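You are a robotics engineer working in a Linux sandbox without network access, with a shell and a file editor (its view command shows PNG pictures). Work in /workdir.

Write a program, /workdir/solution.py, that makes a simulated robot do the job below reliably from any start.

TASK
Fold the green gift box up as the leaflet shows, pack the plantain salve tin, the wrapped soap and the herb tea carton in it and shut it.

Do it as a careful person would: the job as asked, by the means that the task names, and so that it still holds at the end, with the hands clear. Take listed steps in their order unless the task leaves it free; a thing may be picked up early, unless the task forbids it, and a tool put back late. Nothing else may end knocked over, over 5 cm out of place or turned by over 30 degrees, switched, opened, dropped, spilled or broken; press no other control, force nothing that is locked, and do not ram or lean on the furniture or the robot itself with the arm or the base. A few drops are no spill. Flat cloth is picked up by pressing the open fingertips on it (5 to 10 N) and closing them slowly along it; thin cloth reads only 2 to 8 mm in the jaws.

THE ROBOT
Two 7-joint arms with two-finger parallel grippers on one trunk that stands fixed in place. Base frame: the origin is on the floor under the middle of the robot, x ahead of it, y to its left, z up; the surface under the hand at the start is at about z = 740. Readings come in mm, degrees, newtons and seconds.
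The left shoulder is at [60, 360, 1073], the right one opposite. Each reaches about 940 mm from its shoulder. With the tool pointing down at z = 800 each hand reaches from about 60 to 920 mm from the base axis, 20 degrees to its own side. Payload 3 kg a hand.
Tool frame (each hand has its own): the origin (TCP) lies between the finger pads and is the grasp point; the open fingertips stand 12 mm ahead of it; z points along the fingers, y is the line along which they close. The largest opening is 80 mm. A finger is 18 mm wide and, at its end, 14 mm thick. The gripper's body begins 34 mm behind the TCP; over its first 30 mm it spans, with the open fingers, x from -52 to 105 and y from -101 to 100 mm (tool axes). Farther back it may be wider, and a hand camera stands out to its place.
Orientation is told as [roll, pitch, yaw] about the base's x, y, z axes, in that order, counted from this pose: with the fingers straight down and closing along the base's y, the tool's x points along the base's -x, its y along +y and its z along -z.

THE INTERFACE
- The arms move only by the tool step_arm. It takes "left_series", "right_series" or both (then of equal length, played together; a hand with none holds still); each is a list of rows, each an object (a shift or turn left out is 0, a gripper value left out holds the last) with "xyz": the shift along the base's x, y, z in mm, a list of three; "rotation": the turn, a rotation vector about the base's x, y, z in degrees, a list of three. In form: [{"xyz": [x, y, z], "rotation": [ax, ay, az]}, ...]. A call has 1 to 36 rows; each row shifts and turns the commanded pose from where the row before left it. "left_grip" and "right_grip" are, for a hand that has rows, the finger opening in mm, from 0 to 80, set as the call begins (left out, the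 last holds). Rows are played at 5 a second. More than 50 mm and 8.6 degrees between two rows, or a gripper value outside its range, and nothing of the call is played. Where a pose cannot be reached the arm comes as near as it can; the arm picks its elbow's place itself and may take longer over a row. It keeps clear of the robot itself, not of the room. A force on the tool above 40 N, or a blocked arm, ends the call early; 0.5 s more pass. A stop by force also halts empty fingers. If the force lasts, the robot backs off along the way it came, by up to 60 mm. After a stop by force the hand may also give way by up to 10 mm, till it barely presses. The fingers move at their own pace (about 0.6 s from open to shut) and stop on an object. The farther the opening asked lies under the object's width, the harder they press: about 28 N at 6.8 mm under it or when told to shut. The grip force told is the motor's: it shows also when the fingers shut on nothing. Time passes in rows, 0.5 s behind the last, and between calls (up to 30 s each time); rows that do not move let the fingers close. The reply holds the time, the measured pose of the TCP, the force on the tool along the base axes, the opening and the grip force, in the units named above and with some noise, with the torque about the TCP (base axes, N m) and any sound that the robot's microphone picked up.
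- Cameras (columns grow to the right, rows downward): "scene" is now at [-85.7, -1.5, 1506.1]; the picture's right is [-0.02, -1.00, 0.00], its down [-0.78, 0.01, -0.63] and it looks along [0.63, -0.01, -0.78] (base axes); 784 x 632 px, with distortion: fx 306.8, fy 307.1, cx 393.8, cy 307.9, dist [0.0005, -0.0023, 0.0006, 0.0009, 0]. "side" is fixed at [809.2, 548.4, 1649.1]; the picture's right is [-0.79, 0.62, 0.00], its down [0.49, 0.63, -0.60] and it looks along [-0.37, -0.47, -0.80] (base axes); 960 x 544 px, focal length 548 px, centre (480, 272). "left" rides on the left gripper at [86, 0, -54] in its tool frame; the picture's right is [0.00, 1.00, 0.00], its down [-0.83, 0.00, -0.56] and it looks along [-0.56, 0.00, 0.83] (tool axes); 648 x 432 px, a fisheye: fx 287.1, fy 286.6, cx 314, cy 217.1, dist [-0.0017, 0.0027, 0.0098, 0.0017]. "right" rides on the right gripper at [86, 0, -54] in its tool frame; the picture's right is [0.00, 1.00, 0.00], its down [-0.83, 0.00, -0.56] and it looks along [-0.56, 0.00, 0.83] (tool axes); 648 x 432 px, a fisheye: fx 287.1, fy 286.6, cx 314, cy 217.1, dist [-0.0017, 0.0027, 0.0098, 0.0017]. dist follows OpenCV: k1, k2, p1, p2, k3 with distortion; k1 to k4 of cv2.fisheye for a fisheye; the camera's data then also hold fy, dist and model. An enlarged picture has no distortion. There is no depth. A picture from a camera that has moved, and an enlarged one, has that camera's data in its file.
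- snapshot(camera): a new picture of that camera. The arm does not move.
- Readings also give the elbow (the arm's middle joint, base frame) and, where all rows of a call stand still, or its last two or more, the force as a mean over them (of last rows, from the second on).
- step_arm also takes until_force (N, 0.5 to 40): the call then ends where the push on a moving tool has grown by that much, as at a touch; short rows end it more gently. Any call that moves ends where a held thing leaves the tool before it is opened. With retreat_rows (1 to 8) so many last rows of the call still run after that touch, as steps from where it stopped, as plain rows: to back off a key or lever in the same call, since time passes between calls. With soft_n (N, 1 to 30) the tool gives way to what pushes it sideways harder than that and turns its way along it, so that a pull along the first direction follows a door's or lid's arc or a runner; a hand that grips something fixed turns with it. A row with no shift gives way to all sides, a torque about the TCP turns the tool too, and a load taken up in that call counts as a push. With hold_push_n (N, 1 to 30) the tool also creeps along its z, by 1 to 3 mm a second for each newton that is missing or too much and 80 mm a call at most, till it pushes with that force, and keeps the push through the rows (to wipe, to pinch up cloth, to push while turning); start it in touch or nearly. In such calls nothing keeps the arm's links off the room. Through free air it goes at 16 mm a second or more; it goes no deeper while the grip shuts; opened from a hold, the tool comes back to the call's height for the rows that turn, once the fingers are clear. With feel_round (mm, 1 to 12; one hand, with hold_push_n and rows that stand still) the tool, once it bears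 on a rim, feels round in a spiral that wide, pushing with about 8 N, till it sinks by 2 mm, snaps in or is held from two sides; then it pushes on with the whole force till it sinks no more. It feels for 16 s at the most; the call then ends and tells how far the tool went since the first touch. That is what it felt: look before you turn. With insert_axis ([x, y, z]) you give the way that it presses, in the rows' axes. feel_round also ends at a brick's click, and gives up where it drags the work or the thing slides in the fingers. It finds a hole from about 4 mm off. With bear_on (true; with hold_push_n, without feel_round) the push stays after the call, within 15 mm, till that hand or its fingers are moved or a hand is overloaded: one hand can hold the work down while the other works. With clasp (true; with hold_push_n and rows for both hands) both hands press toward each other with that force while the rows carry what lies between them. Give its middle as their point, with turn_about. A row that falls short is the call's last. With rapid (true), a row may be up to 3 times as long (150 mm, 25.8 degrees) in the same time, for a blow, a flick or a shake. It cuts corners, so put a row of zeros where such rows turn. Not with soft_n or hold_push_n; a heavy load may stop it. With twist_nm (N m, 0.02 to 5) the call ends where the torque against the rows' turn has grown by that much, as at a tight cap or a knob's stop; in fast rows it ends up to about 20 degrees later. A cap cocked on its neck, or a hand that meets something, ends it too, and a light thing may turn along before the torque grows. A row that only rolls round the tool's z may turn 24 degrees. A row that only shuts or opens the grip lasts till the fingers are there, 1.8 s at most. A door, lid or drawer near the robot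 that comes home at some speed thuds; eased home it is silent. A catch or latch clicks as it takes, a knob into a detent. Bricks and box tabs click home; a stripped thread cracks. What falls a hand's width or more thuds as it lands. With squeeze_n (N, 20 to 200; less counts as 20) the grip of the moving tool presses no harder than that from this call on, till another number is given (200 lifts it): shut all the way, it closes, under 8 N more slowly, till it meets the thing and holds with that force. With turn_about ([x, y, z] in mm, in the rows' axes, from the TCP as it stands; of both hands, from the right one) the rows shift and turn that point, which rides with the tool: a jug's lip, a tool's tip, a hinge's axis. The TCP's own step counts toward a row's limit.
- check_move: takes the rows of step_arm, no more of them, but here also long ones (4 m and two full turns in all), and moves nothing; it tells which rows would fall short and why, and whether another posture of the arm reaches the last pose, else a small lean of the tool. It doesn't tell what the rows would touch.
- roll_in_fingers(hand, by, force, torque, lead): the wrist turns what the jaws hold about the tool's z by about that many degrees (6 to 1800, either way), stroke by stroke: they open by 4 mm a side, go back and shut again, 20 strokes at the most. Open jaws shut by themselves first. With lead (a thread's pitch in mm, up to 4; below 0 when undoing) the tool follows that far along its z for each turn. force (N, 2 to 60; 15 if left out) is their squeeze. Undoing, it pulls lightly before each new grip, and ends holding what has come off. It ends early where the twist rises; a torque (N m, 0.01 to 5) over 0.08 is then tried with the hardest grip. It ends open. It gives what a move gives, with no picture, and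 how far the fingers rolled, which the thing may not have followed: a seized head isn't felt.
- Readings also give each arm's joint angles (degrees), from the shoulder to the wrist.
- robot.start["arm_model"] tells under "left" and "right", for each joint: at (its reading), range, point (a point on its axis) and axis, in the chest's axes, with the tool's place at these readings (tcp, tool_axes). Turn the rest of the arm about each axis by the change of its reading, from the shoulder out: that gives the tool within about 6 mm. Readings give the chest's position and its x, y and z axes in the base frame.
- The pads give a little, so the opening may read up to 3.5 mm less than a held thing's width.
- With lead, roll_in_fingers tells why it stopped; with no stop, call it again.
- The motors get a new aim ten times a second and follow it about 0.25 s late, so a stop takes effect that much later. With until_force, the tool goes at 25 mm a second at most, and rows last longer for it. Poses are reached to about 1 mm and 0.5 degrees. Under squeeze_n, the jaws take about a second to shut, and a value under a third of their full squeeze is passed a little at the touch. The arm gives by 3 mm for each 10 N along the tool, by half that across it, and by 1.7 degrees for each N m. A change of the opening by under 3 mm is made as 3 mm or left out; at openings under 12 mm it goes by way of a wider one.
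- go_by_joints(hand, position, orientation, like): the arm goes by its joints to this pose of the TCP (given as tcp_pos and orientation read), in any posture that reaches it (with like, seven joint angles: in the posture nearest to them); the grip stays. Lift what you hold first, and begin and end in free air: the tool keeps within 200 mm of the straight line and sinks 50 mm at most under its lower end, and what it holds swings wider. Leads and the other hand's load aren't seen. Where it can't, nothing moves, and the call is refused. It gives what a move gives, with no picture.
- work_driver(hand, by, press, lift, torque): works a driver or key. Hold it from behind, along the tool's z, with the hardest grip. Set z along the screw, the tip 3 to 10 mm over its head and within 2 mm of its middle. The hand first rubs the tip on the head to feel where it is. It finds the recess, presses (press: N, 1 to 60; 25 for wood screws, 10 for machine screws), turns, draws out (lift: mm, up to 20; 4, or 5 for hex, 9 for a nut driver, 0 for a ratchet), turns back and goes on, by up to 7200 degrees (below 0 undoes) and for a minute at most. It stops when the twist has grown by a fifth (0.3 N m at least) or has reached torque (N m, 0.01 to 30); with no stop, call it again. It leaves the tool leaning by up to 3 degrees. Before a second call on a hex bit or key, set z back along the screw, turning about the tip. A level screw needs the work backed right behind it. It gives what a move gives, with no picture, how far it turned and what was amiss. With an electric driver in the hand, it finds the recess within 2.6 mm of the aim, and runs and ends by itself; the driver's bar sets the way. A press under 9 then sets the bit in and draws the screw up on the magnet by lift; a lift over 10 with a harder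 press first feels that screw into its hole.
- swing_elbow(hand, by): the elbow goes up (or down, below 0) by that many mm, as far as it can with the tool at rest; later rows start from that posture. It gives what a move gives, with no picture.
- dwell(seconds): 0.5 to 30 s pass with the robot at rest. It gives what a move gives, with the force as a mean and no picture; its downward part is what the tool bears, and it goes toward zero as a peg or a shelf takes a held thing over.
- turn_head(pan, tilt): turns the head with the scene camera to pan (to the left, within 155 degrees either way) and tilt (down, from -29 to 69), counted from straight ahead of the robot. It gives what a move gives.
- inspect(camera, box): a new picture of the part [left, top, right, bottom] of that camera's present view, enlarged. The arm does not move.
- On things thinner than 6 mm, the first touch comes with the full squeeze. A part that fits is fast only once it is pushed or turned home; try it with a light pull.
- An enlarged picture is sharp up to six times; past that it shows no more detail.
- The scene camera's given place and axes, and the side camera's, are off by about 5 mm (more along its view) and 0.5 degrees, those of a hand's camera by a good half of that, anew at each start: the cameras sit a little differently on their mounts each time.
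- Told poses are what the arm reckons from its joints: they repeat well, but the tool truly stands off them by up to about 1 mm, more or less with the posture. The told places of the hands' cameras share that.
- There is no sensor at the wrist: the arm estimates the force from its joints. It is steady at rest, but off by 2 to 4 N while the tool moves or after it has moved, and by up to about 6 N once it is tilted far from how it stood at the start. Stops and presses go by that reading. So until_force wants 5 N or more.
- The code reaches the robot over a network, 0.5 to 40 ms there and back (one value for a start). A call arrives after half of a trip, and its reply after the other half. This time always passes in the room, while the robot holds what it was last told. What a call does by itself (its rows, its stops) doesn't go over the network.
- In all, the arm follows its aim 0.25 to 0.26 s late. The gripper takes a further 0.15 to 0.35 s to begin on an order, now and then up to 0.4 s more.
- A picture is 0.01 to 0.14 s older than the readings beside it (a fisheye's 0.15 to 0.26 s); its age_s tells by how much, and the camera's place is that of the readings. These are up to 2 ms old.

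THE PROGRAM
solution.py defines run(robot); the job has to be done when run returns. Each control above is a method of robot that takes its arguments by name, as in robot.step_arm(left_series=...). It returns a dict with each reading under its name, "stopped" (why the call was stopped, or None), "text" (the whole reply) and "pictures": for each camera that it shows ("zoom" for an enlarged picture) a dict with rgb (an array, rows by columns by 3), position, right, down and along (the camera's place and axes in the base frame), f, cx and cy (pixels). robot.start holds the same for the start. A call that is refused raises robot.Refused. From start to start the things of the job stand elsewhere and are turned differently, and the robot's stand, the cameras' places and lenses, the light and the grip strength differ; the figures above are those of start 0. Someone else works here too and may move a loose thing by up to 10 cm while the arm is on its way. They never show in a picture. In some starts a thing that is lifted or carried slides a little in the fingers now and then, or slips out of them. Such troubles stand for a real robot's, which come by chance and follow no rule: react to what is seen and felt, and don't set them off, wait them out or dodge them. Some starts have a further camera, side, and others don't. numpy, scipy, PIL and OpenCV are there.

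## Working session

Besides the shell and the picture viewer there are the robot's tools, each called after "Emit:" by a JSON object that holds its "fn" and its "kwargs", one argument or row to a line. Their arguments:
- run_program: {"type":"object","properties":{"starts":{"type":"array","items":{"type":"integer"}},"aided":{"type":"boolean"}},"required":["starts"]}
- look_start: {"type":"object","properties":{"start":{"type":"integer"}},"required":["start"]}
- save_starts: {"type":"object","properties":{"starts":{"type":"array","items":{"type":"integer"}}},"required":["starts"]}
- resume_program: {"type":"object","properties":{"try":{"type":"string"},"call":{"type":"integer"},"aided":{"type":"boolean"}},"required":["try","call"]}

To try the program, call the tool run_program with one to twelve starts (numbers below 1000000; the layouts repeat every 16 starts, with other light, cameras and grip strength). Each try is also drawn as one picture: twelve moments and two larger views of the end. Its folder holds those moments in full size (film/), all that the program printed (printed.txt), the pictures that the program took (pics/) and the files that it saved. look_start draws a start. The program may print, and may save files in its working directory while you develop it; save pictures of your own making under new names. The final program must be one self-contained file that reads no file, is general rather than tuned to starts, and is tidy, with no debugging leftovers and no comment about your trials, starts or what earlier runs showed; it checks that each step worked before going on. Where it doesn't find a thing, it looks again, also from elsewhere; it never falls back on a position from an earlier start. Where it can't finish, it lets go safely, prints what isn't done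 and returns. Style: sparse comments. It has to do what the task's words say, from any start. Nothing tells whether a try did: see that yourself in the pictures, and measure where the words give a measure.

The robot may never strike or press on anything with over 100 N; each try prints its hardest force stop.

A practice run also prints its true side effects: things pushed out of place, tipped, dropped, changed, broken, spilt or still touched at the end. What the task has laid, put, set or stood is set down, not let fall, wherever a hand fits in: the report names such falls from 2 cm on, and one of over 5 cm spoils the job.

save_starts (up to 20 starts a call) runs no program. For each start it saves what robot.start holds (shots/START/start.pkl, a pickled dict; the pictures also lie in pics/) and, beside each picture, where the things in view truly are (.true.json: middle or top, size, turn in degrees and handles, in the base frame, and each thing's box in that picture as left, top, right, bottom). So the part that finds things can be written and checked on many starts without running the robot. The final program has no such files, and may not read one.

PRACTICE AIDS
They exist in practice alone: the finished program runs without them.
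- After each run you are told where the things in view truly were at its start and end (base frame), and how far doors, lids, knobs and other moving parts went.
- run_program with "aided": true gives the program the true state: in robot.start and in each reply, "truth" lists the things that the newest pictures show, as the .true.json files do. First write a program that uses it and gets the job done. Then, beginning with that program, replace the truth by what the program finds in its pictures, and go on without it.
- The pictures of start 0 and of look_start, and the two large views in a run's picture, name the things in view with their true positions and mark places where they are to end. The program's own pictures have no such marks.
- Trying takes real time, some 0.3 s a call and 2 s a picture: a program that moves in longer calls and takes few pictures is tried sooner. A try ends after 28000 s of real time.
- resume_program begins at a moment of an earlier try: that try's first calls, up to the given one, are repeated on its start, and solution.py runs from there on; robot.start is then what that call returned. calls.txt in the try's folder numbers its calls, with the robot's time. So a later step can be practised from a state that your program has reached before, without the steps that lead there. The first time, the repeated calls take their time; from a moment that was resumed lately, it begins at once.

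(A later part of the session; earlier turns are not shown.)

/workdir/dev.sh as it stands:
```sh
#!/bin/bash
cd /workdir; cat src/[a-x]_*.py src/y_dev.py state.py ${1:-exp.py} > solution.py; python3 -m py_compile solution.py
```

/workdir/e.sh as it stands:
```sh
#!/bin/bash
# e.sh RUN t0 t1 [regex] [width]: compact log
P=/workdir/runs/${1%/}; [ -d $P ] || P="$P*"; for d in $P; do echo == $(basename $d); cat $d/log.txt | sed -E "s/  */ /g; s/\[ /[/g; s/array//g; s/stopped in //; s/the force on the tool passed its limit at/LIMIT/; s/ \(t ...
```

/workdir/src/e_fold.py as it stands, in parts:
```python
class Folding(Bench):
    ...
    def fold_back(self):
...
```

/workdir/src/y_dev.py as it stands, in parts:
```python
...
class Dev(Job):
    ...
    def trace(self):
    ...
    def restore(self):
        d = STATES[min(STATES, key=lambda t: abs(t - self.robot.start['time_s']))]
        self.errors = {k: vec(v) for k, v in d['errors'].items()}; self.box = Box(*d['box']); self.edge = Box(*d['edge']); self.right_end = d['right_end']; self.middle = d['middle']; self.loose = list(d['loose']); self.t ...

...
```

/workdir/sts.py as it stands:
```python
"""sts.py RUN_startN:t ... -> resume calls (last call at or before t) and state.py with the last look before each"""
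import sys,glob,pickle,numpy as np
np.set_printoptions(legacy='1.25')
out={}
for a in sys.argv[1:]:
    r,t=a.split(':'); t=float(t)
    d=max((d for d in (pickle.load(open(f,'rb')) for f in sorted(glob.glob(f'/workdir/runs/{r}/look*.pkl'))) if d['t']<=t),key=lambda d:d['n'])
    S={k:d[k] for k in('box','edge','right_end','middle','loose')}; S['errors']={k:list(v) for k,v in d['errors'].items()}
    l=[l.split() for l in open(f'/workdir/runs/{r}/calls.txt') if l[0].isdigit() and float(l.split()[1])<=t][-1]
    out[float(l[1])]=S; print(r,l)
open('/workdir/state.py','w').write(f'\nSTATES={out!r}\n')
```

Emit:
{"fn": "run_program", "kwargs": {
  "starts": [39,35,37,38,40,43,45,47],
  "aided": true
}}

```text
start 39: the program ran to its end; ended at 1464 s after 1456 calls; force stops 0; side effects: none; picture: runs/083_start39/film.png
truly, at the start (base frame, mm): green gift box middle [684.0, -72.0, 741.0], turned 135.0 degrees; plantain salve tin middle [877.0, 261.0, 749.0], turned -72.0 degrees; green gift box inside top [681.0, -75.0, 743.0], turned 135.0 degrees; wrapped soap middle [666.0, 176.0, 749.0], turned -130.0 degrees; herb tea carton middle [653.0, -355.0, 749.0], turned -120.0 degrees; green gift box tuck flap middle [518.0, -240.0, 741.0], turned to -0.0 degrees (shut 90.0, open 0.0); green gift box left lid wing middle [643.0, -259.0, 741.0], turned to 0.0 degrees (shut 90.0, open 0.0); green gift box right front ear middle [660.0, 64.0, 741.0], turned to -0.0 degrees (shut 90.0, open 0.0); green gift box lid middle [571.0, -186.0, 741.0], turned to -0.0 degrees (shut 90.0, open 0.0); green gift box right inner wall middle [553.0, 58.0, 741.0], turned to 0.0 degrees (shut 90.0, open 0.0); green gift box right wall top middle [575.0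, 36.0, 741.0], turned to 0.0 degrees (shut 90.0, open 0.0); green gift box left back ear middle [708.0, -208.0, 741.0], turned to 0.0 degrees (shut 90.0, open 0.0); green gift box right outer wall middle [598.0, 14.0, 741.0], turned to -0.0 degrees (shut 90.0, open 0.0); green gift box back wall middle [627.0, -130.0, 741.0], turned to -0.0 degrees (shut 90.0, open 0.0); green gift box right lid wing middle [498.0, -114.0, 741.0], turned to 0.0 degrees (shut 90.0, open 0.0); green gift box front wall middle [741.0, -15.0, 741.0], turned to 0.0 degrees (shut 90.0, open 0.0)
truly, at the end (base frame, mm): green gift box middle [684.0, -72.0, 741.0], turned 135.0 degrees; plantain salve tin middle [799.0, 302.0, 749.0], turned -72.0 degrees; green gift box inside top [681.0, -75.0, 743.0], turned 135.0 degrees; wrapped soap middle [684.0, 310.0, 749.0], turned 176.0 degrees; herb tea carton middle [594.0, -386.0, 749.0], turned 176.0 degrees; green gift box tuck flap middle [518.0, -240.0, 741.0], turned to -0.0 degrees (shut 90.0, open 0.0); green gift box left lid wing middle [643.0, -259.0, 741.0], turned to 0.0 degrees (shut 90.0, open 0.0); green gift box lid middle [571.0, -186.0, 741.0], turned to -0.0 degrees (shut 90.0, open 0.0); green gift box right lid wing middle [498.0, -114.0, 741.0], turned to 0.0 degrees (shut 90.0, open 0.0); green gift box left back ear middle [708.0, -208.0, 741.0], turned to 0.0 degrees (shut 90.0, open 0.0); green gift box back wall middle [627.0, -130.0, 741.0], turned to -0.0 degrees (shut 90.0, open 0.0); green gift box right inner wall middle [553.0, 58.0, 741.0], turned to 0.0 degrees (shut 90.0, open 0.0); green gift box right back ear middle [548.0, -49.0, 741.0], turned to 0.0 degrees (shut 90.0, open 0.0)
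truly, parts that move: green gift box tuck flap turns from 90 (shut) to 0 (open) degrees: -0 at the start, -0 to -0 on the way, -0 at the end; green gift box left lid wing turns from 90 (shut) to 0 (open) degrees: 0 at the start, 0 to 0 on the way, 0 at the end; green gift box right front ear turns from 90 (shut) to 0 (open) degrees: -0 at the start, -0 to -0 on the way, -0 at the end; green gift box lid turns from 90 (shut) to 0 (open) degrees: -0 at the start, -0 to -0 on the way, -0 at the end; green gift box right inner wall turns from 90 (shut) to 0 (open) degrees: 0 at the start, 0 to 0 on the way, 0 at the end; green gift box right wall top turns from 90 (shut) to 0 (open) degrees: 0 at the start, 0 to 0 on the way, 0 at the end; green gift box left back ear turns from 90 (shut) to 0 (open) degrees: 0 at the start, 0 to 0 on the way, 0 at the end; green gift box right outer wall turns from 90 (shut) to 0 (open) degrees: -0 at the start, -0 to -0 on the way, -0 at the end
front_wall does not leave the card folded ['fold:1264', 'crease:1237']

start 35: the program ran to its end; ended at 1033 s after 615 calls; force stops 0; side effects: none; picture: runs/083_start35/film.png
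truly, at the start (base frame, mm): green gift box middle [644.0, 37.0, 741.0], turned 161.0 degrees; plantain salve tin middle [717.0, 247.0, 749.0], turned -151.0 degrees; green gift box inside top [643.0, 34.0, 743.0], turned 161.0 degrees; wrapped soap middle [510.0, 221.0, 749.0], turned 127.0 degrees; herb tea carton middle [749.0, -297.0, 749.0], turned 168.0 degrees; green gift box tuck flap middle [567.0, -186.0, 741.0], turned to -0.0 degrees (shut 90.0, open 0.0); green gift box lid middle [592.0, -114.0, 741.0], turned to -0.0 degrees (shut 90.0, open 0.0); green gift box right lid wing middle [494.0, -81.0, 741.0], turned to 0.0 degrees (shut 90.0, open 0.0); green gift box left lid wing middle [688.0, -148.0, 741.0], turned to 0.0 degrees (shut 90.0, open 0.0); green gift box back wall middle [618.0, -39.0, 741.0], turned to -0.0 degrees (shut 90.0, open 0.0); green gift box right back ear middle [512.0, -1.0, 741.0], turned to 0.0 degrees (shut 90.0, open 0.0); green gift box right front ear middle [564.0, 150.0, 741.0], turned to -0.0 degrees (shut 90.0, open 0.0); green gift box left back ear middle [725.0, -75.0, 741.0], turned to 0.0 degrees (shut 90.0, open 0.0); green gift box right inner wall middle [470.0, 98.0, 741.0], turned to 0.0 degrees (shut 90.0, open 0.0); green gift box right wall top middle [499.0, 88.0, 741.0], turned to 0.0 degrees (shut 90.0, open 0.0); green gift box right outer wall middle [529.0, 78.0, 741.0], turned to -0.0 degrees (shut 90.0, open 0.0)
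truly, at the end (base frame, mm): green gift box middle [514.0, 1.0, 742.0], turned -91.0 degrees; plantain salve tin middle [510.0, 2.0, 752.0], turned -153.0 degrees; green gift box inside top [518.0, 1.0, 743.0], turned -91.0 degrees; wrapped soap middle [517.0, 50.0, 752.0], turned 177.0 degrees; herb tea carton middle [512.0, -49.0, 753.0], turned -178.0 degrees; green gift box left wall top middle [515.0, 91.0, 798.0], turned to 94.8 degrees (shut 90.0, open 0.0); green gift box right wall top middle [512.0, -89.0, 798.0], turned to 92.9 degrees (shut 90.0, open 0.0); green gift box left outer wall middle [515.0, 95.0, 770.0], turned to 89.5 degrees (shut 90.0, open 0.0); green gift box left front ear middle [485.0, 92.0, 769.0], turned to 89.4 degrees (shut 90.0, open 0.0); green gift box right outer wall middle [512.0, -92.0, 770.0], turned to 89.5 degrees (shut 90.0, open 0.0); green gift box right front ear middle [482.0, -89.0, 769.0], turned to 89.4 degrees (shut 90.0, open 0.0); green gift box left inner wall middle [515.0, 87.0, 770.0], turned to 84.4 degrees (shut 90.0, open 0.0); green gift box right inner wall middle [512.0, -85.0, 770.0], turned to 86.3 degrees (shut 90.0, open 0.0); green gift box left lid wing middle [516.0, 81.0, 776.0], turned to 95.5 degrees (shut 90.0, open 0.0); green gift box left back ear middle [544.0, 91.0, 768.0], turned to 89.5 degrees (shut 90.0, open 0.0); green gift box right back ear middle [541.0, -89.0, 768.0], turned to 89.5 degrees (shut 90.0, open 0.0)
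truly, parts that move: green gift box tuck flap turns from 90 (shut) to 0 (open) degrees: -0 at the start, -0 to 108.4 on the way, 88.3 at the end; green gift box lid turns from 90 (shut) to 0 (open) degrees: -0 at the start, -0 to 91.3 on the way, 91.3 at the end; green gift box right lid wing turns from 90 (shut) to 0 (open) degrees: 0 at the start, 0 to 160.5 on the way, 95.7 at the end; green gift box left lid wing turns from 90 (shut) to 0 (open) degrees: 0 at the start, 0 to 160.4 on the way, 95.5 at the end; green gift box back wall turns from 90 (shut) to 0 (open) degrees: -0 at the start, -0 to 144 on the way, 91.3 at the end; green gift box right back ear turns from 90 (shut) to 0 (open) degrees: 0 at the start, -17.6 to 132.3 on the way, 89.5 at the end; green gift box right front ear turns from 90 (shut) to 0 (open) degrees: -0 at the start, -14.2 to 133 on the way, 89.4 at the end; green gift box left back ear turns from 90 (shut) to 0 (open) degrees: 0 at the start, -17.6 to 131.8 on the way, 89.5 at the end

start 37: the program ran to its end; ended at 1034 s after 604 calls; force stops 0; side effects: none; picture: runs/083_start37/film.png
truly, at the start (base frame, mm): green gift box middle [497.0, 36.0, 741.0], turned -107.0 degrees; plantain salve tin middle [661.0, 234.0, 749.0], turned 105.0 degrees; green gift box inside top [501.0, 35.0, 743.0], turned -107.0 degrees; wrapped soap middle [765.0, 247.0, 749.0], turned -108.0 degrees; herb tea carton middle [661.0, -198.0, 749.0], turned 42.0 degrees; green gift box left inner wall middle [551.0, 214.0, 741.0], turned to 0.0 degrees (shut 90.0, open 0.0); green gift box left wall top middle [542.0, 184.0, 741.0], turned to 0.0 degrees (shut 90.0, open 0.0); green gift box left front ear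 middle [454.0, 167.0, 741.0], turned to -0.0 degrees (shut 90.0, open 0.0); green gift box left outer wall middle [533.0, 153.0, 741.0], turned to -0.0 degrees (shut 90.0, open 0.0); green gift box left back ear middle [606.0, 121.0, 741.0], turned to 0.0 degrees (shut 90.0, open 0.0); green gift box right back ear middle [541.0, -95.0, 741.0], turned to 0.0 degrees (shut 90.0, open 0.0); green gift box right lid wing middle [622.0, -109.0, 741.0], turned to 0.0 degrees (shut 90.0, open 0.0); green gift box right wall top middle [453.0, -111.0, 741.0], turned to 0.0 degrees (shut 90.0, open 0.0); green gift box right outer wall middle [462.0, -80.0, 741.0], turned to -0.0 degrees (shut 90.0, open 0.0); green gift box front wall middle [420.0, 60.0, 741.0], turned to -0.0 degrees (shut 90.0, open 0.0); green gift box right inner wall middle [444.0, -141.0, 741.0], turned to 0.0 degrees (shut 90.0, open 0.0)
truly, at the end (base frame, mm): green gift box middle [443.0, 4.0, 742.0], turned -88.0 degrees; plantain salve tin middle [441.0, 2.0, 752.0], turned 102.0 degrees; green gift box inside top [447.0, 4.0, 743.0], turned -88.0 degrees; wrapped soap middle [444.0, 51.0, 752.0], turned 180.0 degrees; herb tea carton middle [446.0, -47.0, 753.0], turned 4.0 degrees; green gift box left wall top middle [440.0, 94.0, 798.0], turned to 94.9 degrees (shut 90.0, open 0.0); green gift box right wall top middle [447.0, -86.0, 798.0], turned to 94.7 degrees (shut 90.0, open 0.0); green gift box left outer wall middle [439.0, 97.0, 770.0], turned to 89.6 degrees (shut 90.0, open 0.0); green gift box left back ear middle [468.0, 95.0, 768.0], turned to 89.5 degrees (shut 90.0, open 0.0); green gift box right outer wall middle [447.0, -90.0, 770.0], turned to 89.5 degrees (shut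 90.0, open 0.0); green gift box left inner wall middle [440.0, 91.0, 770.0], turned to 85.1 degrees (shut 90.0, open 0.0); green gift box left lid wing middle [441.0, 83.0, 776.0], turned to 97.8 degrees (shut 90.0, open 0.0); green gift box left front ear middle [410.0, 93.0, 769.0], turned to 89.4 degrees (shut 90.0, open 0.0); green gift box right back ear middle [476.0, -85.0, 768.0], turned to 89.5 degrees (shut 90.0, open 0.0); green gift box right inner wall middle [447.0, -82.0, 770.0], turned to 84.6 degrees (shut 90.0, open 0.0); green gift box right front ear middle [417.0, -87.0, 769.0], turned to 89.4 degrees (shut 90.0, open 0.0)
truly, parts that move: green gift box left inner wall turns from 90 (shut) to 0 (open) degrees: 0 at the start, 0 to 106.6 on the way, 85.1 at the end; green gift box left wall top turns from 90 (shut) to 0 (open) degrees: 0 at the start, 0 to 99.3 on the way, 94.9 at the end; green gift box left front ear turns from 90 (shut) to 0 (open) degrees: -0 at the start, -18.9 to 134.1 on the way, 89.4 at the end; green gift box left outer wall turns from 90 (shut) to 0 (open) degrees: -0 at the start, -0.9 to 90.4 on the way, 89.6 at the end; green gift box left back ear turns from 90 (shut) to 0 (open) degrees: 0 at the start, -33.3 to 138.8 on the way, 89.5 at the end; green gift box right back ear turns from 90 (shut) to 0 (open) degrees: 0 at the start, -33.3 to 139.3 on the way, 89.5 at the end; green gift box right lid wing turns from 90 (shut) to 0 (open) degrees: 0 at the start, 0 to 159.9 on the way, 95.2 at the end; green gift box right wall top turns from 90 (shut) to 0 (open) degrees: 0 at the start, 0 to 96.5 on the way, 94.7 at the end

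start 38: the program ran to its end; ended at 997 s after 594 calls; force stops 1, the hardest at 40 N; side effects: none; picture: runs/083_start38/film.png
truly, at the start (base frame, mm): green gift box middle [555.0, -118.0, 741.0], turned -67.0 degrees; plantain salve tin middle [521.0, 139.0, 749.0], turned -34.0 degrees; green gift box inside top [559.0, -116.0, 743.0], turned -67.0 degrees; wrapped soap middle [707.0, 159.0, 749.0], turned 163.0 degrees; herb tea carton middle [736.0, -338.0, 749.0], turned 9.0 degrees; green gift box left lid wing middle [663.0, 40.0, 741.0], turned to 0.0 degrees (shut 90.0, open 0.0); green gift box left back ear middle [584.0, 17.0, 741.0], turned to 0.0 degrees (shut 90.0, open 0.0); green gift box left inner wall middle [482.0, 53.0, 741.0], turned to 0.0 degrees (shut 90.0, open 0.0); green gift box left wall top middle [495.0, 24.0, 741.0], turned to 0.0 degrees (shut 90.0, open 0.0); green gift box left outer wall middle [507.0, -5.0, 741.0], turned to -0.0 degrees (shut 90.0, open 0.0); green gift box right front ear middle [526.0, -253.0, 741.0], turned to -0.0 degrees (shut 90.0, open 0.0); green gift box right wall top middle [616.0, -259.0, 741.0], turned to 0.0 degrees (shut 90.0, open 0.0); green gift box right inner wall middle [628.0, -288.0, 741.0], turned to 0.0 degrees (shut 90.0, open 0.0); green gift box right outer wall middle [603.0, -230.0, 741.0], turned to -0.0 degrees (shut 90.0, open 0.0); green gift box lid middle [703.0, -54.0, 741.0], turned to -0.0 degrees (shut 90.0, open 0.0); green gift box back wall middle [630.0, -86.0, 741.0], turned to -0.0 degrees (shut 90.0, open 0.0)
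truly, at the end (base frame, mm): green gift box middle [489.0, 16.0, 742.0], turned -92.0 degrees; plantain salve tin middle [486.0, 15.0, 752.0], turned -37.0 degrees; green gift box inside top [493.0, 16.0, 743.0], turned -92.0 degrees; wrapped soap middle [493.0, 66.0, 752.0], turned 175.0 degrees; herb tea carton middle [488.0, -33.0, 753.0], turned 0.0 degrees; green gift box left wall top middle [493.0, 106.0, 798.0], turned to 94.8 degrees (shut 90.0, open 0.0); green gift box left outer wall middle [493.0, 109.0, 770.0], turned to 89.5 degrees (shut 90.0, open 0.0); green gift box left front ear middle [463.0, 107.0, 769.0], turned to 89.4 degrees (shut 90.0, open 0.0); green gift box left inner wall middle [492.0, 102.0, 770.0], turned to 84.6 degrees (shut 90.0, open 0.0); green gift box left back ear middle [521.0, 105.0, 768.0], turned to 89.5 degrees (shut 90.0, open 0.0); green gift box left lid wing middle [493.0, 96.0, 776.0], turned to 96.0 degrees (shut 90.0, open 0.0); green gift box right wall top middle [486.0, -74.0, 798.0], turned to 93.9 degrees (shut 90.0, open 0.0); green gift box right outer wall middle [485.0, -78.0, 770.0], turned to 89.5 degrees (shut 90.0, open 0.0); green gift box right back ear middle [515.0, -75.0, 768.0], turned to 89.5 degrees (shut 90.0, open 0.0); green gift box right front ear middle [456.0, -73.0, 769.0], turned to 89.4 degrees (shut 90.0, open 0.0); green gift box right inner wall middle [486.0, -71.0, 770.0], turned to 85.4 degrees (shut 90.0, open 0.0)
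truly, parts that move: green gift box left lid wing turns from 90 (shut) to 0 (open) degrees: 0 at the start, -0.1 to 161 on the way, 96 at the end; green gift box left back ear turns from 90 (shut) to 0 (open) degrees: 0 at the start, -36.2 to 142 on the way, 89.5 at the end; green gift box left inner wall turns from 90 (shut) to 0 (open) degrees: 0 at the start, 0 to 107.9 on the way, 84.6 at the end; green gift box left wall top turns from 90 (shut) to 0 (open) degrees: 0 at the start, -0.1 to 99.4 on the way, 94.8 at the end; green gift box left outer wall turns from 90 (shut) to 0 (open) degrees: -0 at the start, -0.4 to 90.4 on the way, 89.5 at the end; green gift box right front ear turns from 90 (shut) to 0 (open) degrees: -0 at the start, -12.9 to 132.2 on the way, 89.4 at the end; green gift box right wall top turns from 90 (shut) to 0 (open) degrees: 0 at the start, 0 to 95 on the way, 93.9 at the end; green gift box right inner wall turns from 90 (shut) to 0 (open) degrees: 0 at the start, 0 to 111.3 on the way, 85.4 at the end

start 40: the program ran to its end; ended at 427 s after 233 calls; force stops 2, the hardest at 40 N; side effects: none; picture: runs/083_start40/film.png
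truly, at the start (base frame, mm): green gift box middle [576.0, -23.0, 741.0], turned -99.0 degrees; plantain salve tin middle [526.0, 216.0, 749.0], turned -160.0 degrees; green gift box inside top [580.0, -24.0, 743.0], turned -99.0 degrees; wrapped soap middle [716.0, 296.0, 749.0], turned -158.0 degrees; herb tea carton middle [737.0, -326.0, 749.0], turned 3.0 degrees; green gift box right inner wall middle [546.0, -206.0, 741.0], turned to 0.0 degrees (shut 90.0, open 0.0); green gift box right wall top middle [551.0, -175.0, 741.0], turned to 0.0 degrees (shut 90.0, open 0.0); green gift box left inner wall middle [606.0, 160.0, 741.0], turned to 0.0 degrees (shut 90.0, open 0.0); green gift box right outer wall middle [556.0, -143.0, 741.0], turned to -0.0 degrees (shut 90.0, open 0.0); green gift box right front ear middle [479.0, -121.0, 741.0], turned to -0.0 degrees (shut 90.0, open 0.0); green gift box left wall top middle [601.0, 129.0, 741.0], turned to 0.0 degrees (shut 90.0, open 0.0); green gift box left front ear middle [516.0, 101.0, 741.0], turned to -0.0 degrees (shut 90.0, open 0.0); green gift box left outer wall middle [596.0, 97.0, 741.0], turned to -0.0 degrees (shut 90.0, open 0.0); green gift box right back ear middle [636.0, -147.0, 741.0], turned to 0.0 degrees (shut 90.0, open 0.0); green gift box front wall middle [497.0, -10.0, 741.0], turned to -0.0 degrees (shut 90.0, open 0.0); green gift box left back ear middle [673.0, 75.0, 741.0], turned to 0.0 degrees (shut 90.0, open 0.0)
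truly, at the end (base frame, mm): green gift box middle [660.0, -99.0, 753.0], turned -134.0 degrees; plantain salve tin middle [571.0, 320.0, 749.0], turned -160.0 degrees; green gift box inside top [663.0, -102.0, 754.0], turned -134.0 degrees; wrapped soap middle [726.0, 315.0, 749.0], turned 178.0 degrees; herb tea carton middle [591.0, -331.0, 749.0], turned -2.0 degrees; green gift box right inner wall middle [531.0, -232.0, 756.0], turned to 0.5 degrees (shut 90.0, open 0.0); green gift box right wall top middle [553.0, -209.0, 755.0], turned to 0.4 degrees (shut 90.0, open 0.0); green gift box right back ear middle [641.0, -230.0, 757.0], turned to 42.7 degrees (shut 90.0, open 0.0); green gift box right outer wall middle [575.0, -186.0, 754.0], turned to 1.7 degrees (shut 90.0, open 0.0); green gift box right front ear middle [536.0, -136.0, 789.0], turned to -3.0 degrees (shut 90.0, open 0.0); green gift box right lid wing middle [702.0, -284.0, 742.0], turned to 1.1 degrees (shut 90.0, open 0.0); green gift box front wall middle [615.0, -56.0, 791.0], turned to 55.0 degrees (shut 90.0, open 0.0); green gift box back wall middle [717.0, -155.0, 742.0], turned to 12.5 degrees (shut 90.0, open 0.0); green gift box lid middle [774.0, -210.0, 742.0], turned to 0.2 degrees (shut 90.0, open 0.0); green gift box tuck flap middle [828.0, -263.0, 742.0], turned to 1.2 degrees (shut 90.0, open 0.0)
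truly, parts that move: green gift box right inner wall turns from 90 (shut) to 0 (open) degrees: 0 at the start, 0 to 2.2 on the way, 0.5 at the end; green gift box right wall top turns from 90 (shut) to 0 (open) degrees: 0 at the start, 0 to 3.5 on the way, 0.4 at the end; green gift box left inner wall turns from 90 (shut) to 0 (open) degrees: 0 at the start, 0 to 1 on the way, 0.6 at the end; green gift box right outer wall turns from 90 (shut) to 0 (open) degrees: -0 at the start, -0 to 4 on the way, 1.7 at the end; green gift box right front ear turns from 90 (shut) to 0 (open) degrees: -0 at the start, -9.4 to -0 on the way, -3 at the end; green gift box left wall top turns from 90 (shut) to 0 (open) degrees: 0 at the start, 0 to 0.9 on the way, 0.2 at the end; green gift box left front ear turns from 90 (shut) to 0 (open) degrees: -0 at the start, -10.7 to 9.5 on the way, -1.1 at the end; green gift box left outer wall turns from 90 (shut) to 0 (open) degrees: -0 at the start, -0.1 to 2.9 on the way, 0.5 at the end
fold_back does not leave the card folded ['fold:1266', 'crease:1237']

start 43: the program ran to its end; ended at 1094 s after 627 calls; force stops 4, the hardest at 49 N; side effects: none; picture: runs/083_start43/film.png
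truly, at the start (base frame, mm): green gift box middle [458.0, -167.0, 741.0], turned 46.0 degrees; plantain salve tin middle [544.0, 318.0, 749.0], turned 81.0 degrees; green gift box inside top [455.0, -164.0, 743.0], turned 46.0 degrees; wrapped soap middle [504.0, 183.0, 749.0], turned -126.0 degrees; herb tea carton middle [500.0, -400.0, 749.0], turned 24.0 degrees; green gift box front wall middle [515.0, -223.0, 741.0], turned to -0.0 degrees (shut 90.0, open 0.0); green gift box left front ear middle [436.0, -303.0, 741.0], turned to -0.0 degrees (shut 90.0, open 0.0); green gift box right front ear middle [594.0, -142.0, 741.0], turned to -0.0 degrees (shut 90.0, open 0.0); green gift box left outer wall middle [372.0, -254.0, 741.0], turned to -0.0 degrees (shut 90.0, open 0.0); green gift box right outer wall middle [543.0, -79.0, 741.0], turned to -0.0 degrees (shut 90.0, open 0.0); green gift box right inner wall middle [587.0, -34.0, 741.0], turned to 0.0 degrees (shut 90.0, open 0.0); green gift box right back ear middle [480.0, -30.0, 741.0], turned to 0.0 degrees (shut 90.0, open 0.0); green gift box right lid wing middle [414.0, 19.0, 741.0], turned to 0.0 degrees (shut 90.0, open 0.0); green gift box left wall top middle [350.0, -277.0, 741.0], turned to 0.0 degrees (shut 90.0, open 0.0); green gift box right wall top middle [565.0, -57.0, 741.0], turned to 0.0 degrees (shut 90.0, open 0.0); gift box leaflet middle [875.0, -130.0, 873.0], turned -95.0 degrees
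truly, at the end (base frame, mm): green gift box middle [446.0, -7.0, 742.0], turned -94.0 degrees; plantain salve tin middle [444.0, -7.0, 752.0], turned 80.0 degrees; green gift box inside top [450.0, -7.0, 743.0], turned -94.0 degrees; wrapped soap middle [452.0, 41.0, 752.0], turned 173.0 degrees; herb tea carton middle [443.0, -56.0, 753.0], turned -1.0 degrees; green gift box right wall top middle [440.0, -97.0, 798.0], turned to 94.8 degrees (shut 90.0, open 0.0); green gift box left wall top middle [452.0, 83.0, 798.0], turned to 94.9 degrees (shut 90.0, open 0.0); green gift box right outer wall middle [440.0, -100.0, 770.0], turned to 89.6 degrees (shut 90.0, open 0.0); green gift box right back ear middle [469.0, -98.0, 768.0], turned to 89.5 degrees (shut 90.0, open 0.0); green gift box right inner wall middle [441.0, -93.0, 770.0], turned to 84.9 degrees (shut 90.0, open 0.0); green gift box right lid wing middle [442.0, -86.0, 776.0], turned to 95.6 degrees (shut 90.0, open 0.0); green gift box right front ear middle [411.0, -94.0, 769.0], turned to 89.4 degrees (shut 90.0, open 0.0); green gift box left outer wall middle [453.0, 87.0, 770.0], turned to 89.6 degrees (shut 90.0, open 0.0); green gift box left back ear middle [481.0, 81.0, 768.0], turned to 89.5 degrees (shut 90.0, open 0.0); green gift box left front ear middle [423.0, 85.0, 769.0], turned to 89.4 degrees (shut 90.0, open 0.0); green gift box left inner wall middle [452.0, 80.0, 770.0], turned to 84.9 degrees (shut 90.0, open 0.0)
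truly, parts that move: green gift box front wall turns from 90 (shut) to 0 (open) degrees: -0 at the start, -0 to 140.5 on the way, 89.1 at the end; green gift box left front ear turns from 90 (shut) to 0 (open) degrees: -0 at the start, -12.1 to 135.8 on the way, 89.4 at the end; green gift box right front ear turns from 90 (shut) to 0 (open) degrees: -0 at the start, -12.1 to 137 on the way, 89.4 at the end; green gift box left outer wall turns from 90 (shut) to 0 (open) degrees: -0 at the start, -0.2 to 90.4 on the way, 89.6 at the end; green gift box right outer wall turns from 90 (shut) to 0 (open) degrees: -0 at the start, -0 to 90.4 on the way, 89.6 at the end; green gift box right inner wall turns from 90 (shut) to 0 (open) degrees: 0 at the start, 0 to 111.4 on the way, 84.9 at the end; green gift box right back ear turns from 90 (shut) to 0 (open) degrees: 0 at the start, -36.5 to 138.9 on the way, 89.5 at the end; green gift box right lid wing turns from 90 (shut) to 0 (open) degrees: 0 at the start, 0 to 160.5 on the way, 95.6 at the end

start 45: the program ran to its end; ended at 1019 s after 590 calls; force stops 1, the hardest at 40 N; side effects: none; picture: runs/083_start45/film.png
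truly, at the start (base frame, mm): green gift box middle [505.0, -92.0, 741.0], turned -52.0 degrees; plantain salve tin middle [573.0, 215.0, 749.0], turned 123.0 degrees; green gift box inside top [508.0, -90.0, 743.0], turned -52.0 degrees; wrapped soap middle [699.0, 197.0, 749.0], turned -63.0 degrees; herb tea carton middle [424.0, -301.0, 749.0], turned 173.0 degrees; green gift box right front ear middle [512.0, -230.0, 741.0], turned to -0.0 degrees (shut 90.0, open 0.0); green gift box right wall top middle [600.0, -213.0, 741.0], turned to 0.0 degrees (shut 90.0, open 0.0); green gift box right inner wall middle [619.0, -238.0, 741.0], turned to 0.0 degrees (shut 90.0, open 0.0); green gift box right outer wall middle [580.0, -188.0, 741.0], turned to -0.0 degrees (shut 90.0, open 0.0); green gift box front wall middle [441.0, -142.0, 741.0], turned to 0.0 degrees (shut 90.0, open 0.0); green gift box left lid wing middle [567.0, 88.0, 741.0], turned to 0.0 degrees (shut 90.0, open 0.0); green gift box right back ear middle [637.0, -132.0, 741.0], turned to 0.0 degrees (shut 90.0, open 0.0); green gift box left back ear middle [497.0, 45.0, 741.0], turned to 0.0 degrees (shut 90.0, open 0.0); gift box leaflet middle [830.0, -240.0, 873.0], turned -108.0 degrees; green gift box back wall middle [568.0, -42.0, 741.0], turned to -0.0 degrees (shut 90.0, open 0.0); green gift box left inner wall middle [390.0, 53.0, 741.0], turned to 0.0 degrees (shut 90.0, open 0.0)
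truly, at the end (base frame, mm): green gift box middle [445.0, -9.0, 742.0], turned -98.0 degrees; plantain salve tin middle [442.0, -8.0, 752.0], turned 122.0 degrees; green gift box inside top [449.0, -10.0, 743.0], turned -98.0 degrees; wrapped soap middle [454.0, 39.0, 752.0], turned -12.0 degrees; herb tea carton middle [440.0, -58.0, 753.0], turned 175.0 degrees; green gift box right wall top middle [433.0, -98.0, 798.0], turned to 93.9 degrees (shut 90.0, open 0.0); green gift box right back ear middle [461.0, -102.0, 768.0], turned to 89.5 degrees (shut 90.0, open 0.0); green gift box right outer wall middle [432.0, -102.0, 770.0], turned to 89.5 degrees (shut 90.0, open 0.0); green gift box left wall top middle [458.0, 80.0, 798.0], turned to 94.8 degrees (shut 90.0, open 0.0); green gift box right inner wall middle [433.0, -95.0, 770.0], turned to 85.3 degrees (shut 90.0, open 0.0); green gift box right lid wing middle [435.0, -89.0, 776.0], turned to 94.7 degrees (shut 90.0, open 0.0); green gift box right front ear middle [403.0, -94.0, 769.0], turned to 89.4 degrees (shut 90.0, open 0.0); green gift box left outer wall middle [458.0, 83.0, 770.0], turned to 89.5 degrees (shut 90.0, open 0.0); green gift box left front ear middle [428.0, 84.0, 769.0], turned to 89.4 degrees (shut 90.0, open 0.0); green gift box left inner wall middle [457.0, 77.0, 770.0], turned to 84.9 degrees (shut 90.0, open 0.0); green gift box left back ear middle [486.0, 76.0, 768.0], turned to 89.5 degrees (shut 90.0, open 0.0)
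truly, parts that move: green gift box right front ear turns from 90 (shut) to 0 (open) degrees: -0 at the start, -19.1 to 135.3 on the way, 89.4 at the end; green gift box right wall top turns from 90 (shut) to 0 (open) degrees: 0 at the start, 0 to 97.9 on the way, 93.9 at the end; green gift box right inner wall turns from 90 (shut) to 0 (open) degrees: 0 at the start, 0 to 109.5 on the way, 85.3 at the end; green gift box right outer wall turns from 90 (shut) to 0 (open) degrees: -0 at the start, -0 to 90.4 on the way, 89.5 at the end; green gift box front wall turns from 90 (shut) to 0 (open) degrees: 0 at the start, 0 to 143.1 on the way, 89.1 at the end; green gift box left lid wing turns from 90 (shut) to 0 (open) degrees: 0 at the start, -1.3 to 164.4 on the way, 98.1 at the end; green gift box right back ear turns from 90 (shut) to 0 (open) degrees: 0 at the start, -39.4 to 140.1 on the way, 89.5 at the end; green gift box left back ear turns from 90 (shut) to 0 (open) degrees: 0 at the start, -39.4 to 135.4 on the way, 89.5 at the end

start 47: the program ran to its end; ended at 1013 s after 618 calls; force stops 2, the hardest at 44 N; side effects: none; picture: runs/083_start47/film.png
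truly, at the start (base frame, mm): green gift box middle [611.0, -10.0, 741.0], turned -89.0 degrees; plantain salve tin middle [721.0, 208.0, 749.0], turned -94.0 degrees; green gift box inside top [615.0, -10.0, 743.0], turned -89.0 degrees; wrapped soap middle [591.0, 286.0, 749.0], turned 25.0 degrees; herb tea carton middle [736.0, -393.0, 749.0], turned -177.0 degrees; green gift box left inner wall middle [607.0, 175.0, 741.0], turned to 0.0 degrees (shut 90.0, open 0.0); green gift box left wall top middle [608.0, 143.0, 741.0], turned to 0.0 degrees (shut 90.0, open 0.0); green gift box left front ear middle [529.0, 101.0, 741.0], turned to -0.0 degrees (shut 90.0, open 0.0); green gift box left outer wall middle [608.0, 112.0, 741.0], turned to -0.0 degrees (shut 90.0, open 0.0); green gift box left back ear middle [688.0, 104.0, 741.0], turned to 0.0 degrees (shut 90.0, open 0.0); green gift box right front ear middle [534.0, -125.0, 741.0], turned to -0.0 degrees (shut 90.0, open 0.0); green gift box right inner wall middle [615.0, -195.0, 741.0], turned to 0.0 degrees (shut 90.0, open 0.0); green gift box right wall top middle [614.0, -164.0, 741.0], turned to 0.0 degrees (shut 90.0, open 0.0); green gift box front wall middle [530.0, -12.0, 741.0], turned to -0.0 degrees (shut 90.0, open 0.0); green gift box right outer wall middle [613.0, -132.0, 741.0], turned to -0.0 degrees (shut 90.0, open 0.0); green gift box left lid wing middle [770.0, 96.0, 741.0], turned to 0.0 degrees (shut 90.0, open 0.0)
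truly, at the end (base frame, mm): green gift box middle [565.0, -12.0, 742.0], turned -93.0 degrees; plantain salve tin middle [563.0, -11.0, 752.0], turned -95.0 degrees; green gift box inside top [569.0, -12.0, 743.0], turned -93.0 degrees; wrapped soap middle [570.0, 37.0, 752.0], turned -6.0 degrees; herb tea carton middle [565.0, -61.0, 753.0], turned 179.0 degrees; green gift box right wall top middle [561.0, -102.0, 798.0], turned to 93.7 degrees (shut 90.0, open 0.0); green gift box right front ear middle [531.0, -101.0, 769.0], turned to 89.4 degrees (shut 90.0, open 0.0); green gift box right outer wall middle [561.0, -106.0, 770.0], turned to 89.5 degrees (shut 90.0, open 0.0); green gift box right inner wall middle [561.0, -98.0, 770.0], turned to 85.6 degrees (shut 90.0, open 0.0); green gift box right lid wing middle [562.0, -92.0, 776.0], turned to 94.7 degrees (shut 90.0, open 0.0); green gift box left wall top middle [570.0, 78.0, 798.0], turned to 94.9 degrees (shut 90.0, open 0.0); green gift box right back ear middle [590.0, -104.0, 768.0], turned to 89.5 degrees (shut 90.0, open 0.0); green gift box left front ear middle [540.0, 79.0, 769.0], turned to 89.4 degrees (shut 90.0, open 0.0); green gift box left outer wall middle [570.0, 81.0, 770.0], turned to 89.6 degrees (shut 90.0, open 0.0); green gift box left inner wall middle [570.0, 75.0, 770.0], turned to 85.2 degrees (shut 90.0, open 0.0); green gift box left lid wing middle [570.0, 68.0, 776.0], turned to 95.9 degrees (shut 90.0, open 0.0)
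truly, parts that move: green gift box left inner wall turns from 90 (shut) to 0 (open) degrees: 0 at the start, 0 to 107.3 on the way, 85.2 at the end; green gift box left wall top turns from 90 (shut) to 0 (open) degrees: 0 at the start, -0.1 to 99.5 on the way, 94.9 at the end; green gift box left front ear turns from 90 (shut) to 0 (open) degrees: -0 at the start, -10.9 to 128.9 on the way, 89.4 at the end; green gift box left outer wall turns from 90 (shut) to 0 (open) degrees: -0 at the start, -0 to 90.4 on the way, 89.6 at the end; green gift box left back ear turns from 90 (shut) to 0 (open) degrees: 0 at the start, -27.8 to 134.4 on the way, 89.5 at the end; green gift box right front ear turns from 90 (shut) to 0 (open) degrees: -0 at the start, -10.9 to 133.2 on the way, 89.4 at the end; green gift box right inner wall turns from 90 (shut) to 0 (open) degrees: 0 at the start, 0 to 110.7 on the way, 85.6 at the end; green gift box right wall top turns from 90 (shut) to 0 (open) degrees: 0 at the start, 0 to 95 on the way, 93.7 at the end
```

```bash
cd /workdir && ./e.sh 083_start39 0 150 . 170 | head -40; ./e.sh 083_start40 50 430 . 210 | head -60
```

```text
== 083_start39
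[12] edge 447.6 -94.0 end 450.0 {'left': ([6.1, -1.6, 2.9, 0.2, -0.2, -0.1]), 'right': ([-1.7, -0.6, 0.3, 0.2, -0.1, -0.1]), 'scene': ([0.6, -1. , 4.3, 0.2, -0.1, -0.3])}
[19.5] #7 Box(684.4,-71.7,135.5) sh0.93 [0.4 0.3 0.5] front=-0 feL=-0 feR=0
 #10 scene tin 0.72 [871.9 261.7] [-5.1 0.7] 0 0
 #12 left soap 86.91 [666.6 175.3] [0.6 -0.7] 0 0
[30] held soap: l p[185.3 -159.5 8.9] e[-0.3 0. -0.1] F[-1.6 0.4 -0.8] g43.6
[43.0] #13 Box(684.4,-71.8,135.5) sh0.93 [0.4 0.2 0.5] front=-0 feL=-0 feR=0
 #16 scene tin 0.73 [871.9 261.7] [-5.1 0.7] 0 0
 #18 right carton 48.91 [595.8 -366.1] [9.8 0.9] 1 0
 #19 right carton 51.85 [586.8 -367.2] [0.8 -0.2] 1 0
 #20 right carton 49.84 [587.1 -367.2] [1.1 -0.2] 1 0
[57] held carton: r p[-138.8 283.8 9. ] e[0. 1.1 -0. ] F[-0.9 -2.4 -2. ] g39.8
[70.1] #21 Box(684.4,-71.8,135.5) sh0.93 [0.4 0.2 0.5] front=-0 feL=-0 feR=0
 #23 scene carton 0.41 [608.5 -388.9] [13.5 -2.9] 0 0
 #24 scene tin 0.72 [871.9 261.7] [-5.1 0.7] 0 0
 #25 scene carton 0.41 [608.5 -388.9] [13.5 -2.9] 0 0
 #26 right carton 52.85 [595.5 -386.4] [0.5 -0.4] 0 0
 #27 right carton 51.82 [595.7 -386.4] [0.7 -0.4] 1 0
[81] held carton: r p[-154.2 289.4 8.7] e[0.1 0.3 -0.3] F[-0.4 -0.8 -0.7] g39.8
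[91.0] #28 Box(684.4,-71.8,135.5) sh0.93 [0.4 0.2 0.5] front=-0 feL=-0 feR=0
 #30 scene carton 0.41 [605.7 -388.7] [11.7 -2.7] -2 0
 #31 scene tin 0.72 [871.9 261.7] [-5.1 0.7] 0 0
 #33 left tin 72.95 [876.9 260.7] [-0.1 -0.3] 0 0
 #34 left tin 72.97 [877. 260.5] [-0. -0.5] 0 0
[103] held tin: l p[95.8 -371.8 8.7] e[0.1 0.1 -0.3] F[-1.1 1.1 2.7] g52.1
[116.3] #35 Box(684.4,-71.8,135.5) sh0.93 [0.4 0.2 0.5] front=-0 feL=-0 feR=0
 #37 scene carton 0.41 [609.7 -389. ] [15.7 -3. ] 2 0
 #39 scene carton 0.41 [609.7 -389. ] [15.7 -3. ] 2 0
 #40 right carton 53.88 [594.7 -386.7] [0.7 -0.7] 0 0
 #41 right carton 50.83 [595.4 -386.6] [1.4 -0.6] 0 0
[129] held carton: r p[-154.9 289.2 8.7] e[-0.6 -0.1 -0.3] F[-0.4 -1.4 -1.2] g39.8
[139.0] #42 Box(684.4,-71.8,135.5) sh0.93 [0.4 0.2 0.5] front=-0 feL=-0 feR=0
 #44 scene carton 0.41 [605.8 -389.6] [12.8 -3.6] -2 0
 #46 scene carton 0.41 [606.5 -389.6] [13.5 -3.6] 2 0
 #47 right carton 53.88 [593.9 -387. ] [0.9 -1. ] 0 0
 #48 right carton 51.85 [594.5 -386.7] [1.5 -0.7] 0 0
[150] held carton: r p[-153.7 290.2 8.6] e[-0. 0.1 -0.4] F[0.1 -0.8 -1.5] g39.8
== 083_start40
[54] held carton: r p[273.4 204.1 9.2] e[-0. -0.3 0.2] F[-0.1 -0. 1.2] g40.1
[64.2] #19 Box(577.3,-23.6,260.8) sh0.92 [1.3 -0.6 -0.2] front=-0 feL=0/-0 feR=1/-0
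 #24 left tin 81.86 [526.6 216.2] [0.6 0.2] 0 0
[76] held tin: l p[-228.3 -88.3 9.2] e[0.2 0.1 0.2] F[0.5 -1.1 1.2] g52.1
[86.7] #25 Box(577.3,-23.5,260.8) sh0.92 [1.3 -0.5 -0.2] front=-0 feL=-0/-0 feR=1/-0
[95] slid: r p[87.9 -16.3 4.4] e[-1. -0.3 4.4] F[2.8 -4.4 9.9] g0.0
[102.0] #29 Box(510.7,-2.6,267.6) sh0.92 [0.7 -0.6 0.6] front=-0 feL=0/0 feR=1/0
[109] slid: r p[105.6 33.6 4.3] e[0.6 0.9 4.3] F[0.3 0.7 9.4] g0.0
[115.4] #33 Box(503.8,-2.2,268.0) sh0.93 [0.8 -0.2 0. ] front=-0 feL=-0/0 feR=1/0
[134.3] ! ['front_wall:1258', 'fold_front:759'] row 9 (left hand): LIMIT 40 N (the readings
[139.1] ! ['front_wall:1258', 'fold_front:759'] row 2 (left hand): LIMIT 40 N (the readings
[157] front held: r p[26.3 -21.5 28.7] e[-1.7 -1.8 3.9] F[0.6 -6.5 10.6] g0.0 front=139 feR=-9 feL=-9 box[1.7 4.2 1. ] yaw-0.0 tilt0
[176] front: r p[398.8 -10.2 240.3] e[0.4 0.1 0.3] F[0.4 -0.4 1.7] g0.0 feR=-1 feL=-1 box[1.7 4.2 2. ] yaw-0.0 tilt0
[177.8] #39 Box(508.8,-4.4,268.3) sh0.97 [0.8 -0.4 0.3] front=83 feL=0/-1 feR=-1/-1
[255] back held: l p[-29.2 14.4 24.6] e[0.8 3.6 4.9] F[-0.6 5.2 10.7] g50.0 beR=77 back=30 wingR=9 front=82 outerR=2 outerL=3 lid=2 box[-28. -11.7 23. ] yaw-48.3 tilt9
[270.2] #41 Box(627.0,28.9,237.7) sh0.77 [17. -3.1 0.7] front=97/82 back=-16 lid=16 feL=-1/-2 beL=-5 feR=-4/-3 beR=16/43
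[350] back held: l p[-30.2 11.1 20.3] e[-0.2 0.2 0.7] F[0.3 -1. 0.4] g49.6 outerL=-0 front=55 feR=-3 back=9 beR=43 box[72.1 1.8 3. ] yaw-2.7 tilt2
[365.1] #43 Box(600.6,-34.7,235.0) sh0.76 [9.6 -1.7 0. ] front=184 back=-7/9 lid=8/-2 feL=9/-1 beL=-3 feR=10/-3 beR=40/43
fold_back: the front wall is not in the fingers
[396.0] #44 Box(644.1,-64.9,234.4) sh0.72 [15.1 -2.9 0.4] front=182/55 back=-12/11 lid=13/-1 feL=13/-1 beL=-4 feR=11/-3 beR=38/43
fold_back: the front wall is not in the fingers
[426.8] #45 Box(677.9,-104.3,225.8) sh0.70 [17.9 -5.3 -0.2] front=180/55 back=-16/12 lid=17/0 feL=13 beL=-6 feR=13/-3 beR=37/43
fold_back does not leave the card folded ['fold:1266', 'crease:1237']
[427] fail: l p[-224.3 -492.8 240. ] e[-0.5 0.5 0. ] F[-0.4 -0.1 -0.1] g34.0 q[-4 -15 -1 148 0 47 -5]
[427] fail: r p[350. 64.1 240.2] e[-0. 0. 0.2] F[-0. -1.7 0.4] g0.0 q[-5 -15 0 148 0 47 -5]
```

```bash
cd /workdir && awk '$2>=176 && $2<=260' runs/083_start40/calls.txt | tr '\n' ';'; ls runs/083_start40/film; grep -n "def fold_back" solution.py
```

```text
133 176.4 s step_arm;134 177.1 s go_by_joints;135 177.8 s go_by_joints;136 177.8 s inspect;137 181.8 s step_arm;138 186.0 s step_arm;139 189.1 s step_arm;140 190.0 s step_arm;141 192.7 s step_arm;142 195.6 s step_arm;143 197.2 s step_arm;144 199.9 s step_arm;145 202.1 s step_arm;146 203.0 s step_arm;147 206.7 s step_arm;148 208.0 s step_arm;149 209.1 s step_arm;150 210.0 s step_arm;151 212.5 s step_arm;152 217.0 s dwell;153 218.9 s step_arm;154 221.2 s step_arm;155 224.9 s step_arm;156 226.2 s step_arm;157 227.5 s step_arm;158 228.4 s step_arm;159 233.9 s step_arm;160 238.4 s dwell;161 240.8 s step_arm;162 244.5 s step_arm;163 246.6 s step_arm;164 255.1 s dwell;165 255.1 s inspect;166 258.7 s step_arm;00_0s.png
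01_23s.png
02_45s.png
03_64s.png
04_87s.png
05_114s.png
06_148s.png
07_182s.png
08_234s.png
09_280s.png
10_353s.png
11_427s.png
830:    def fold_back(self):
```

View /workdir/runs/083_start40/film.png

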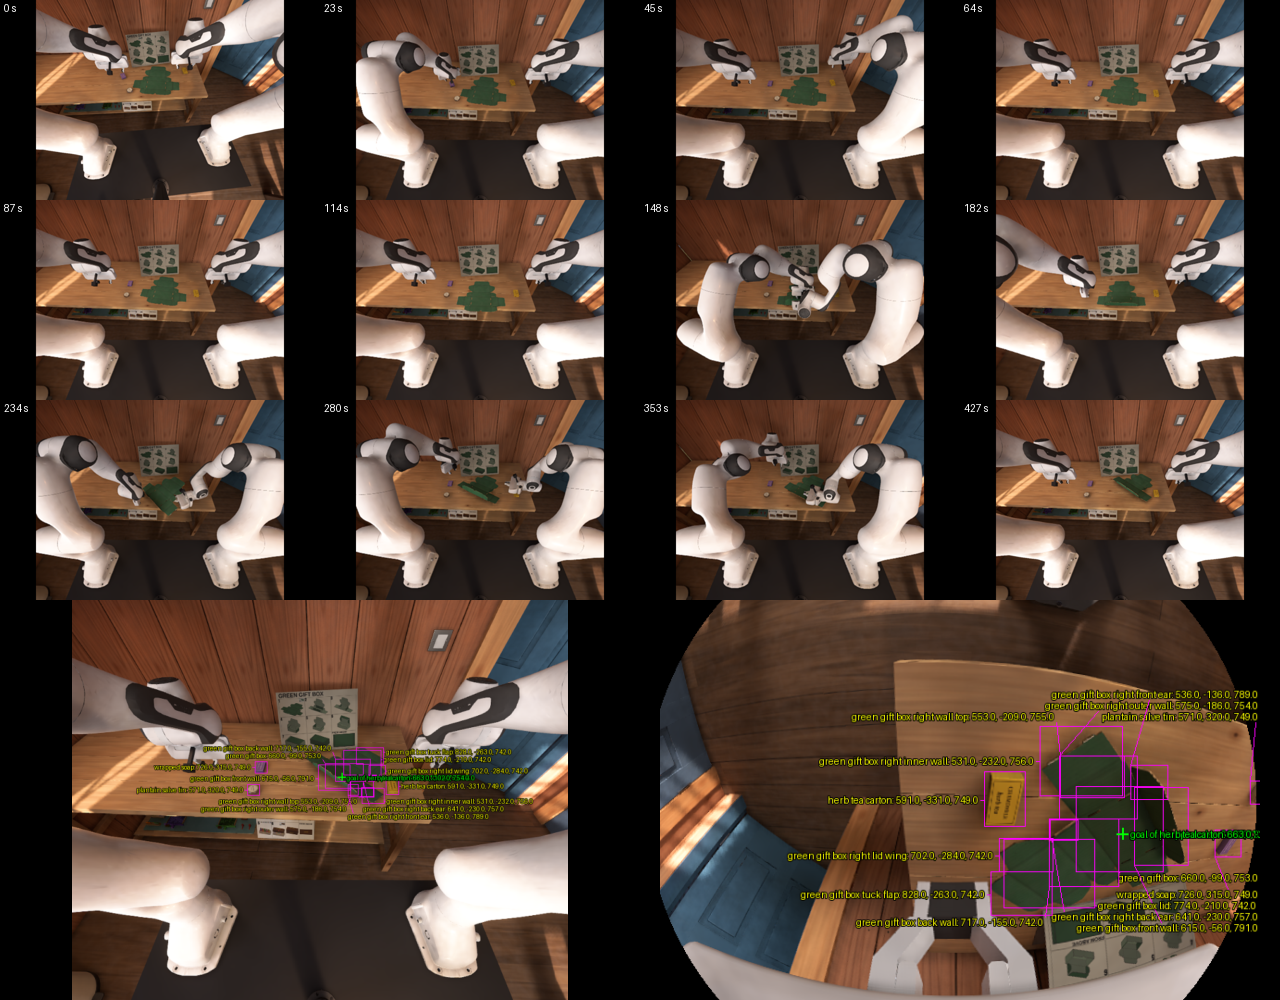

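```bash
cd /workdir && python3 sts.py 083_start40:177.8 && cat > exp.py <<'E'

def main(j,A):
    j.restore(); j.trace()
    j.fold_back()
E
./dev.sh
```

```text
083_start40 ['136', '177.8', 's', 'inspect']
```

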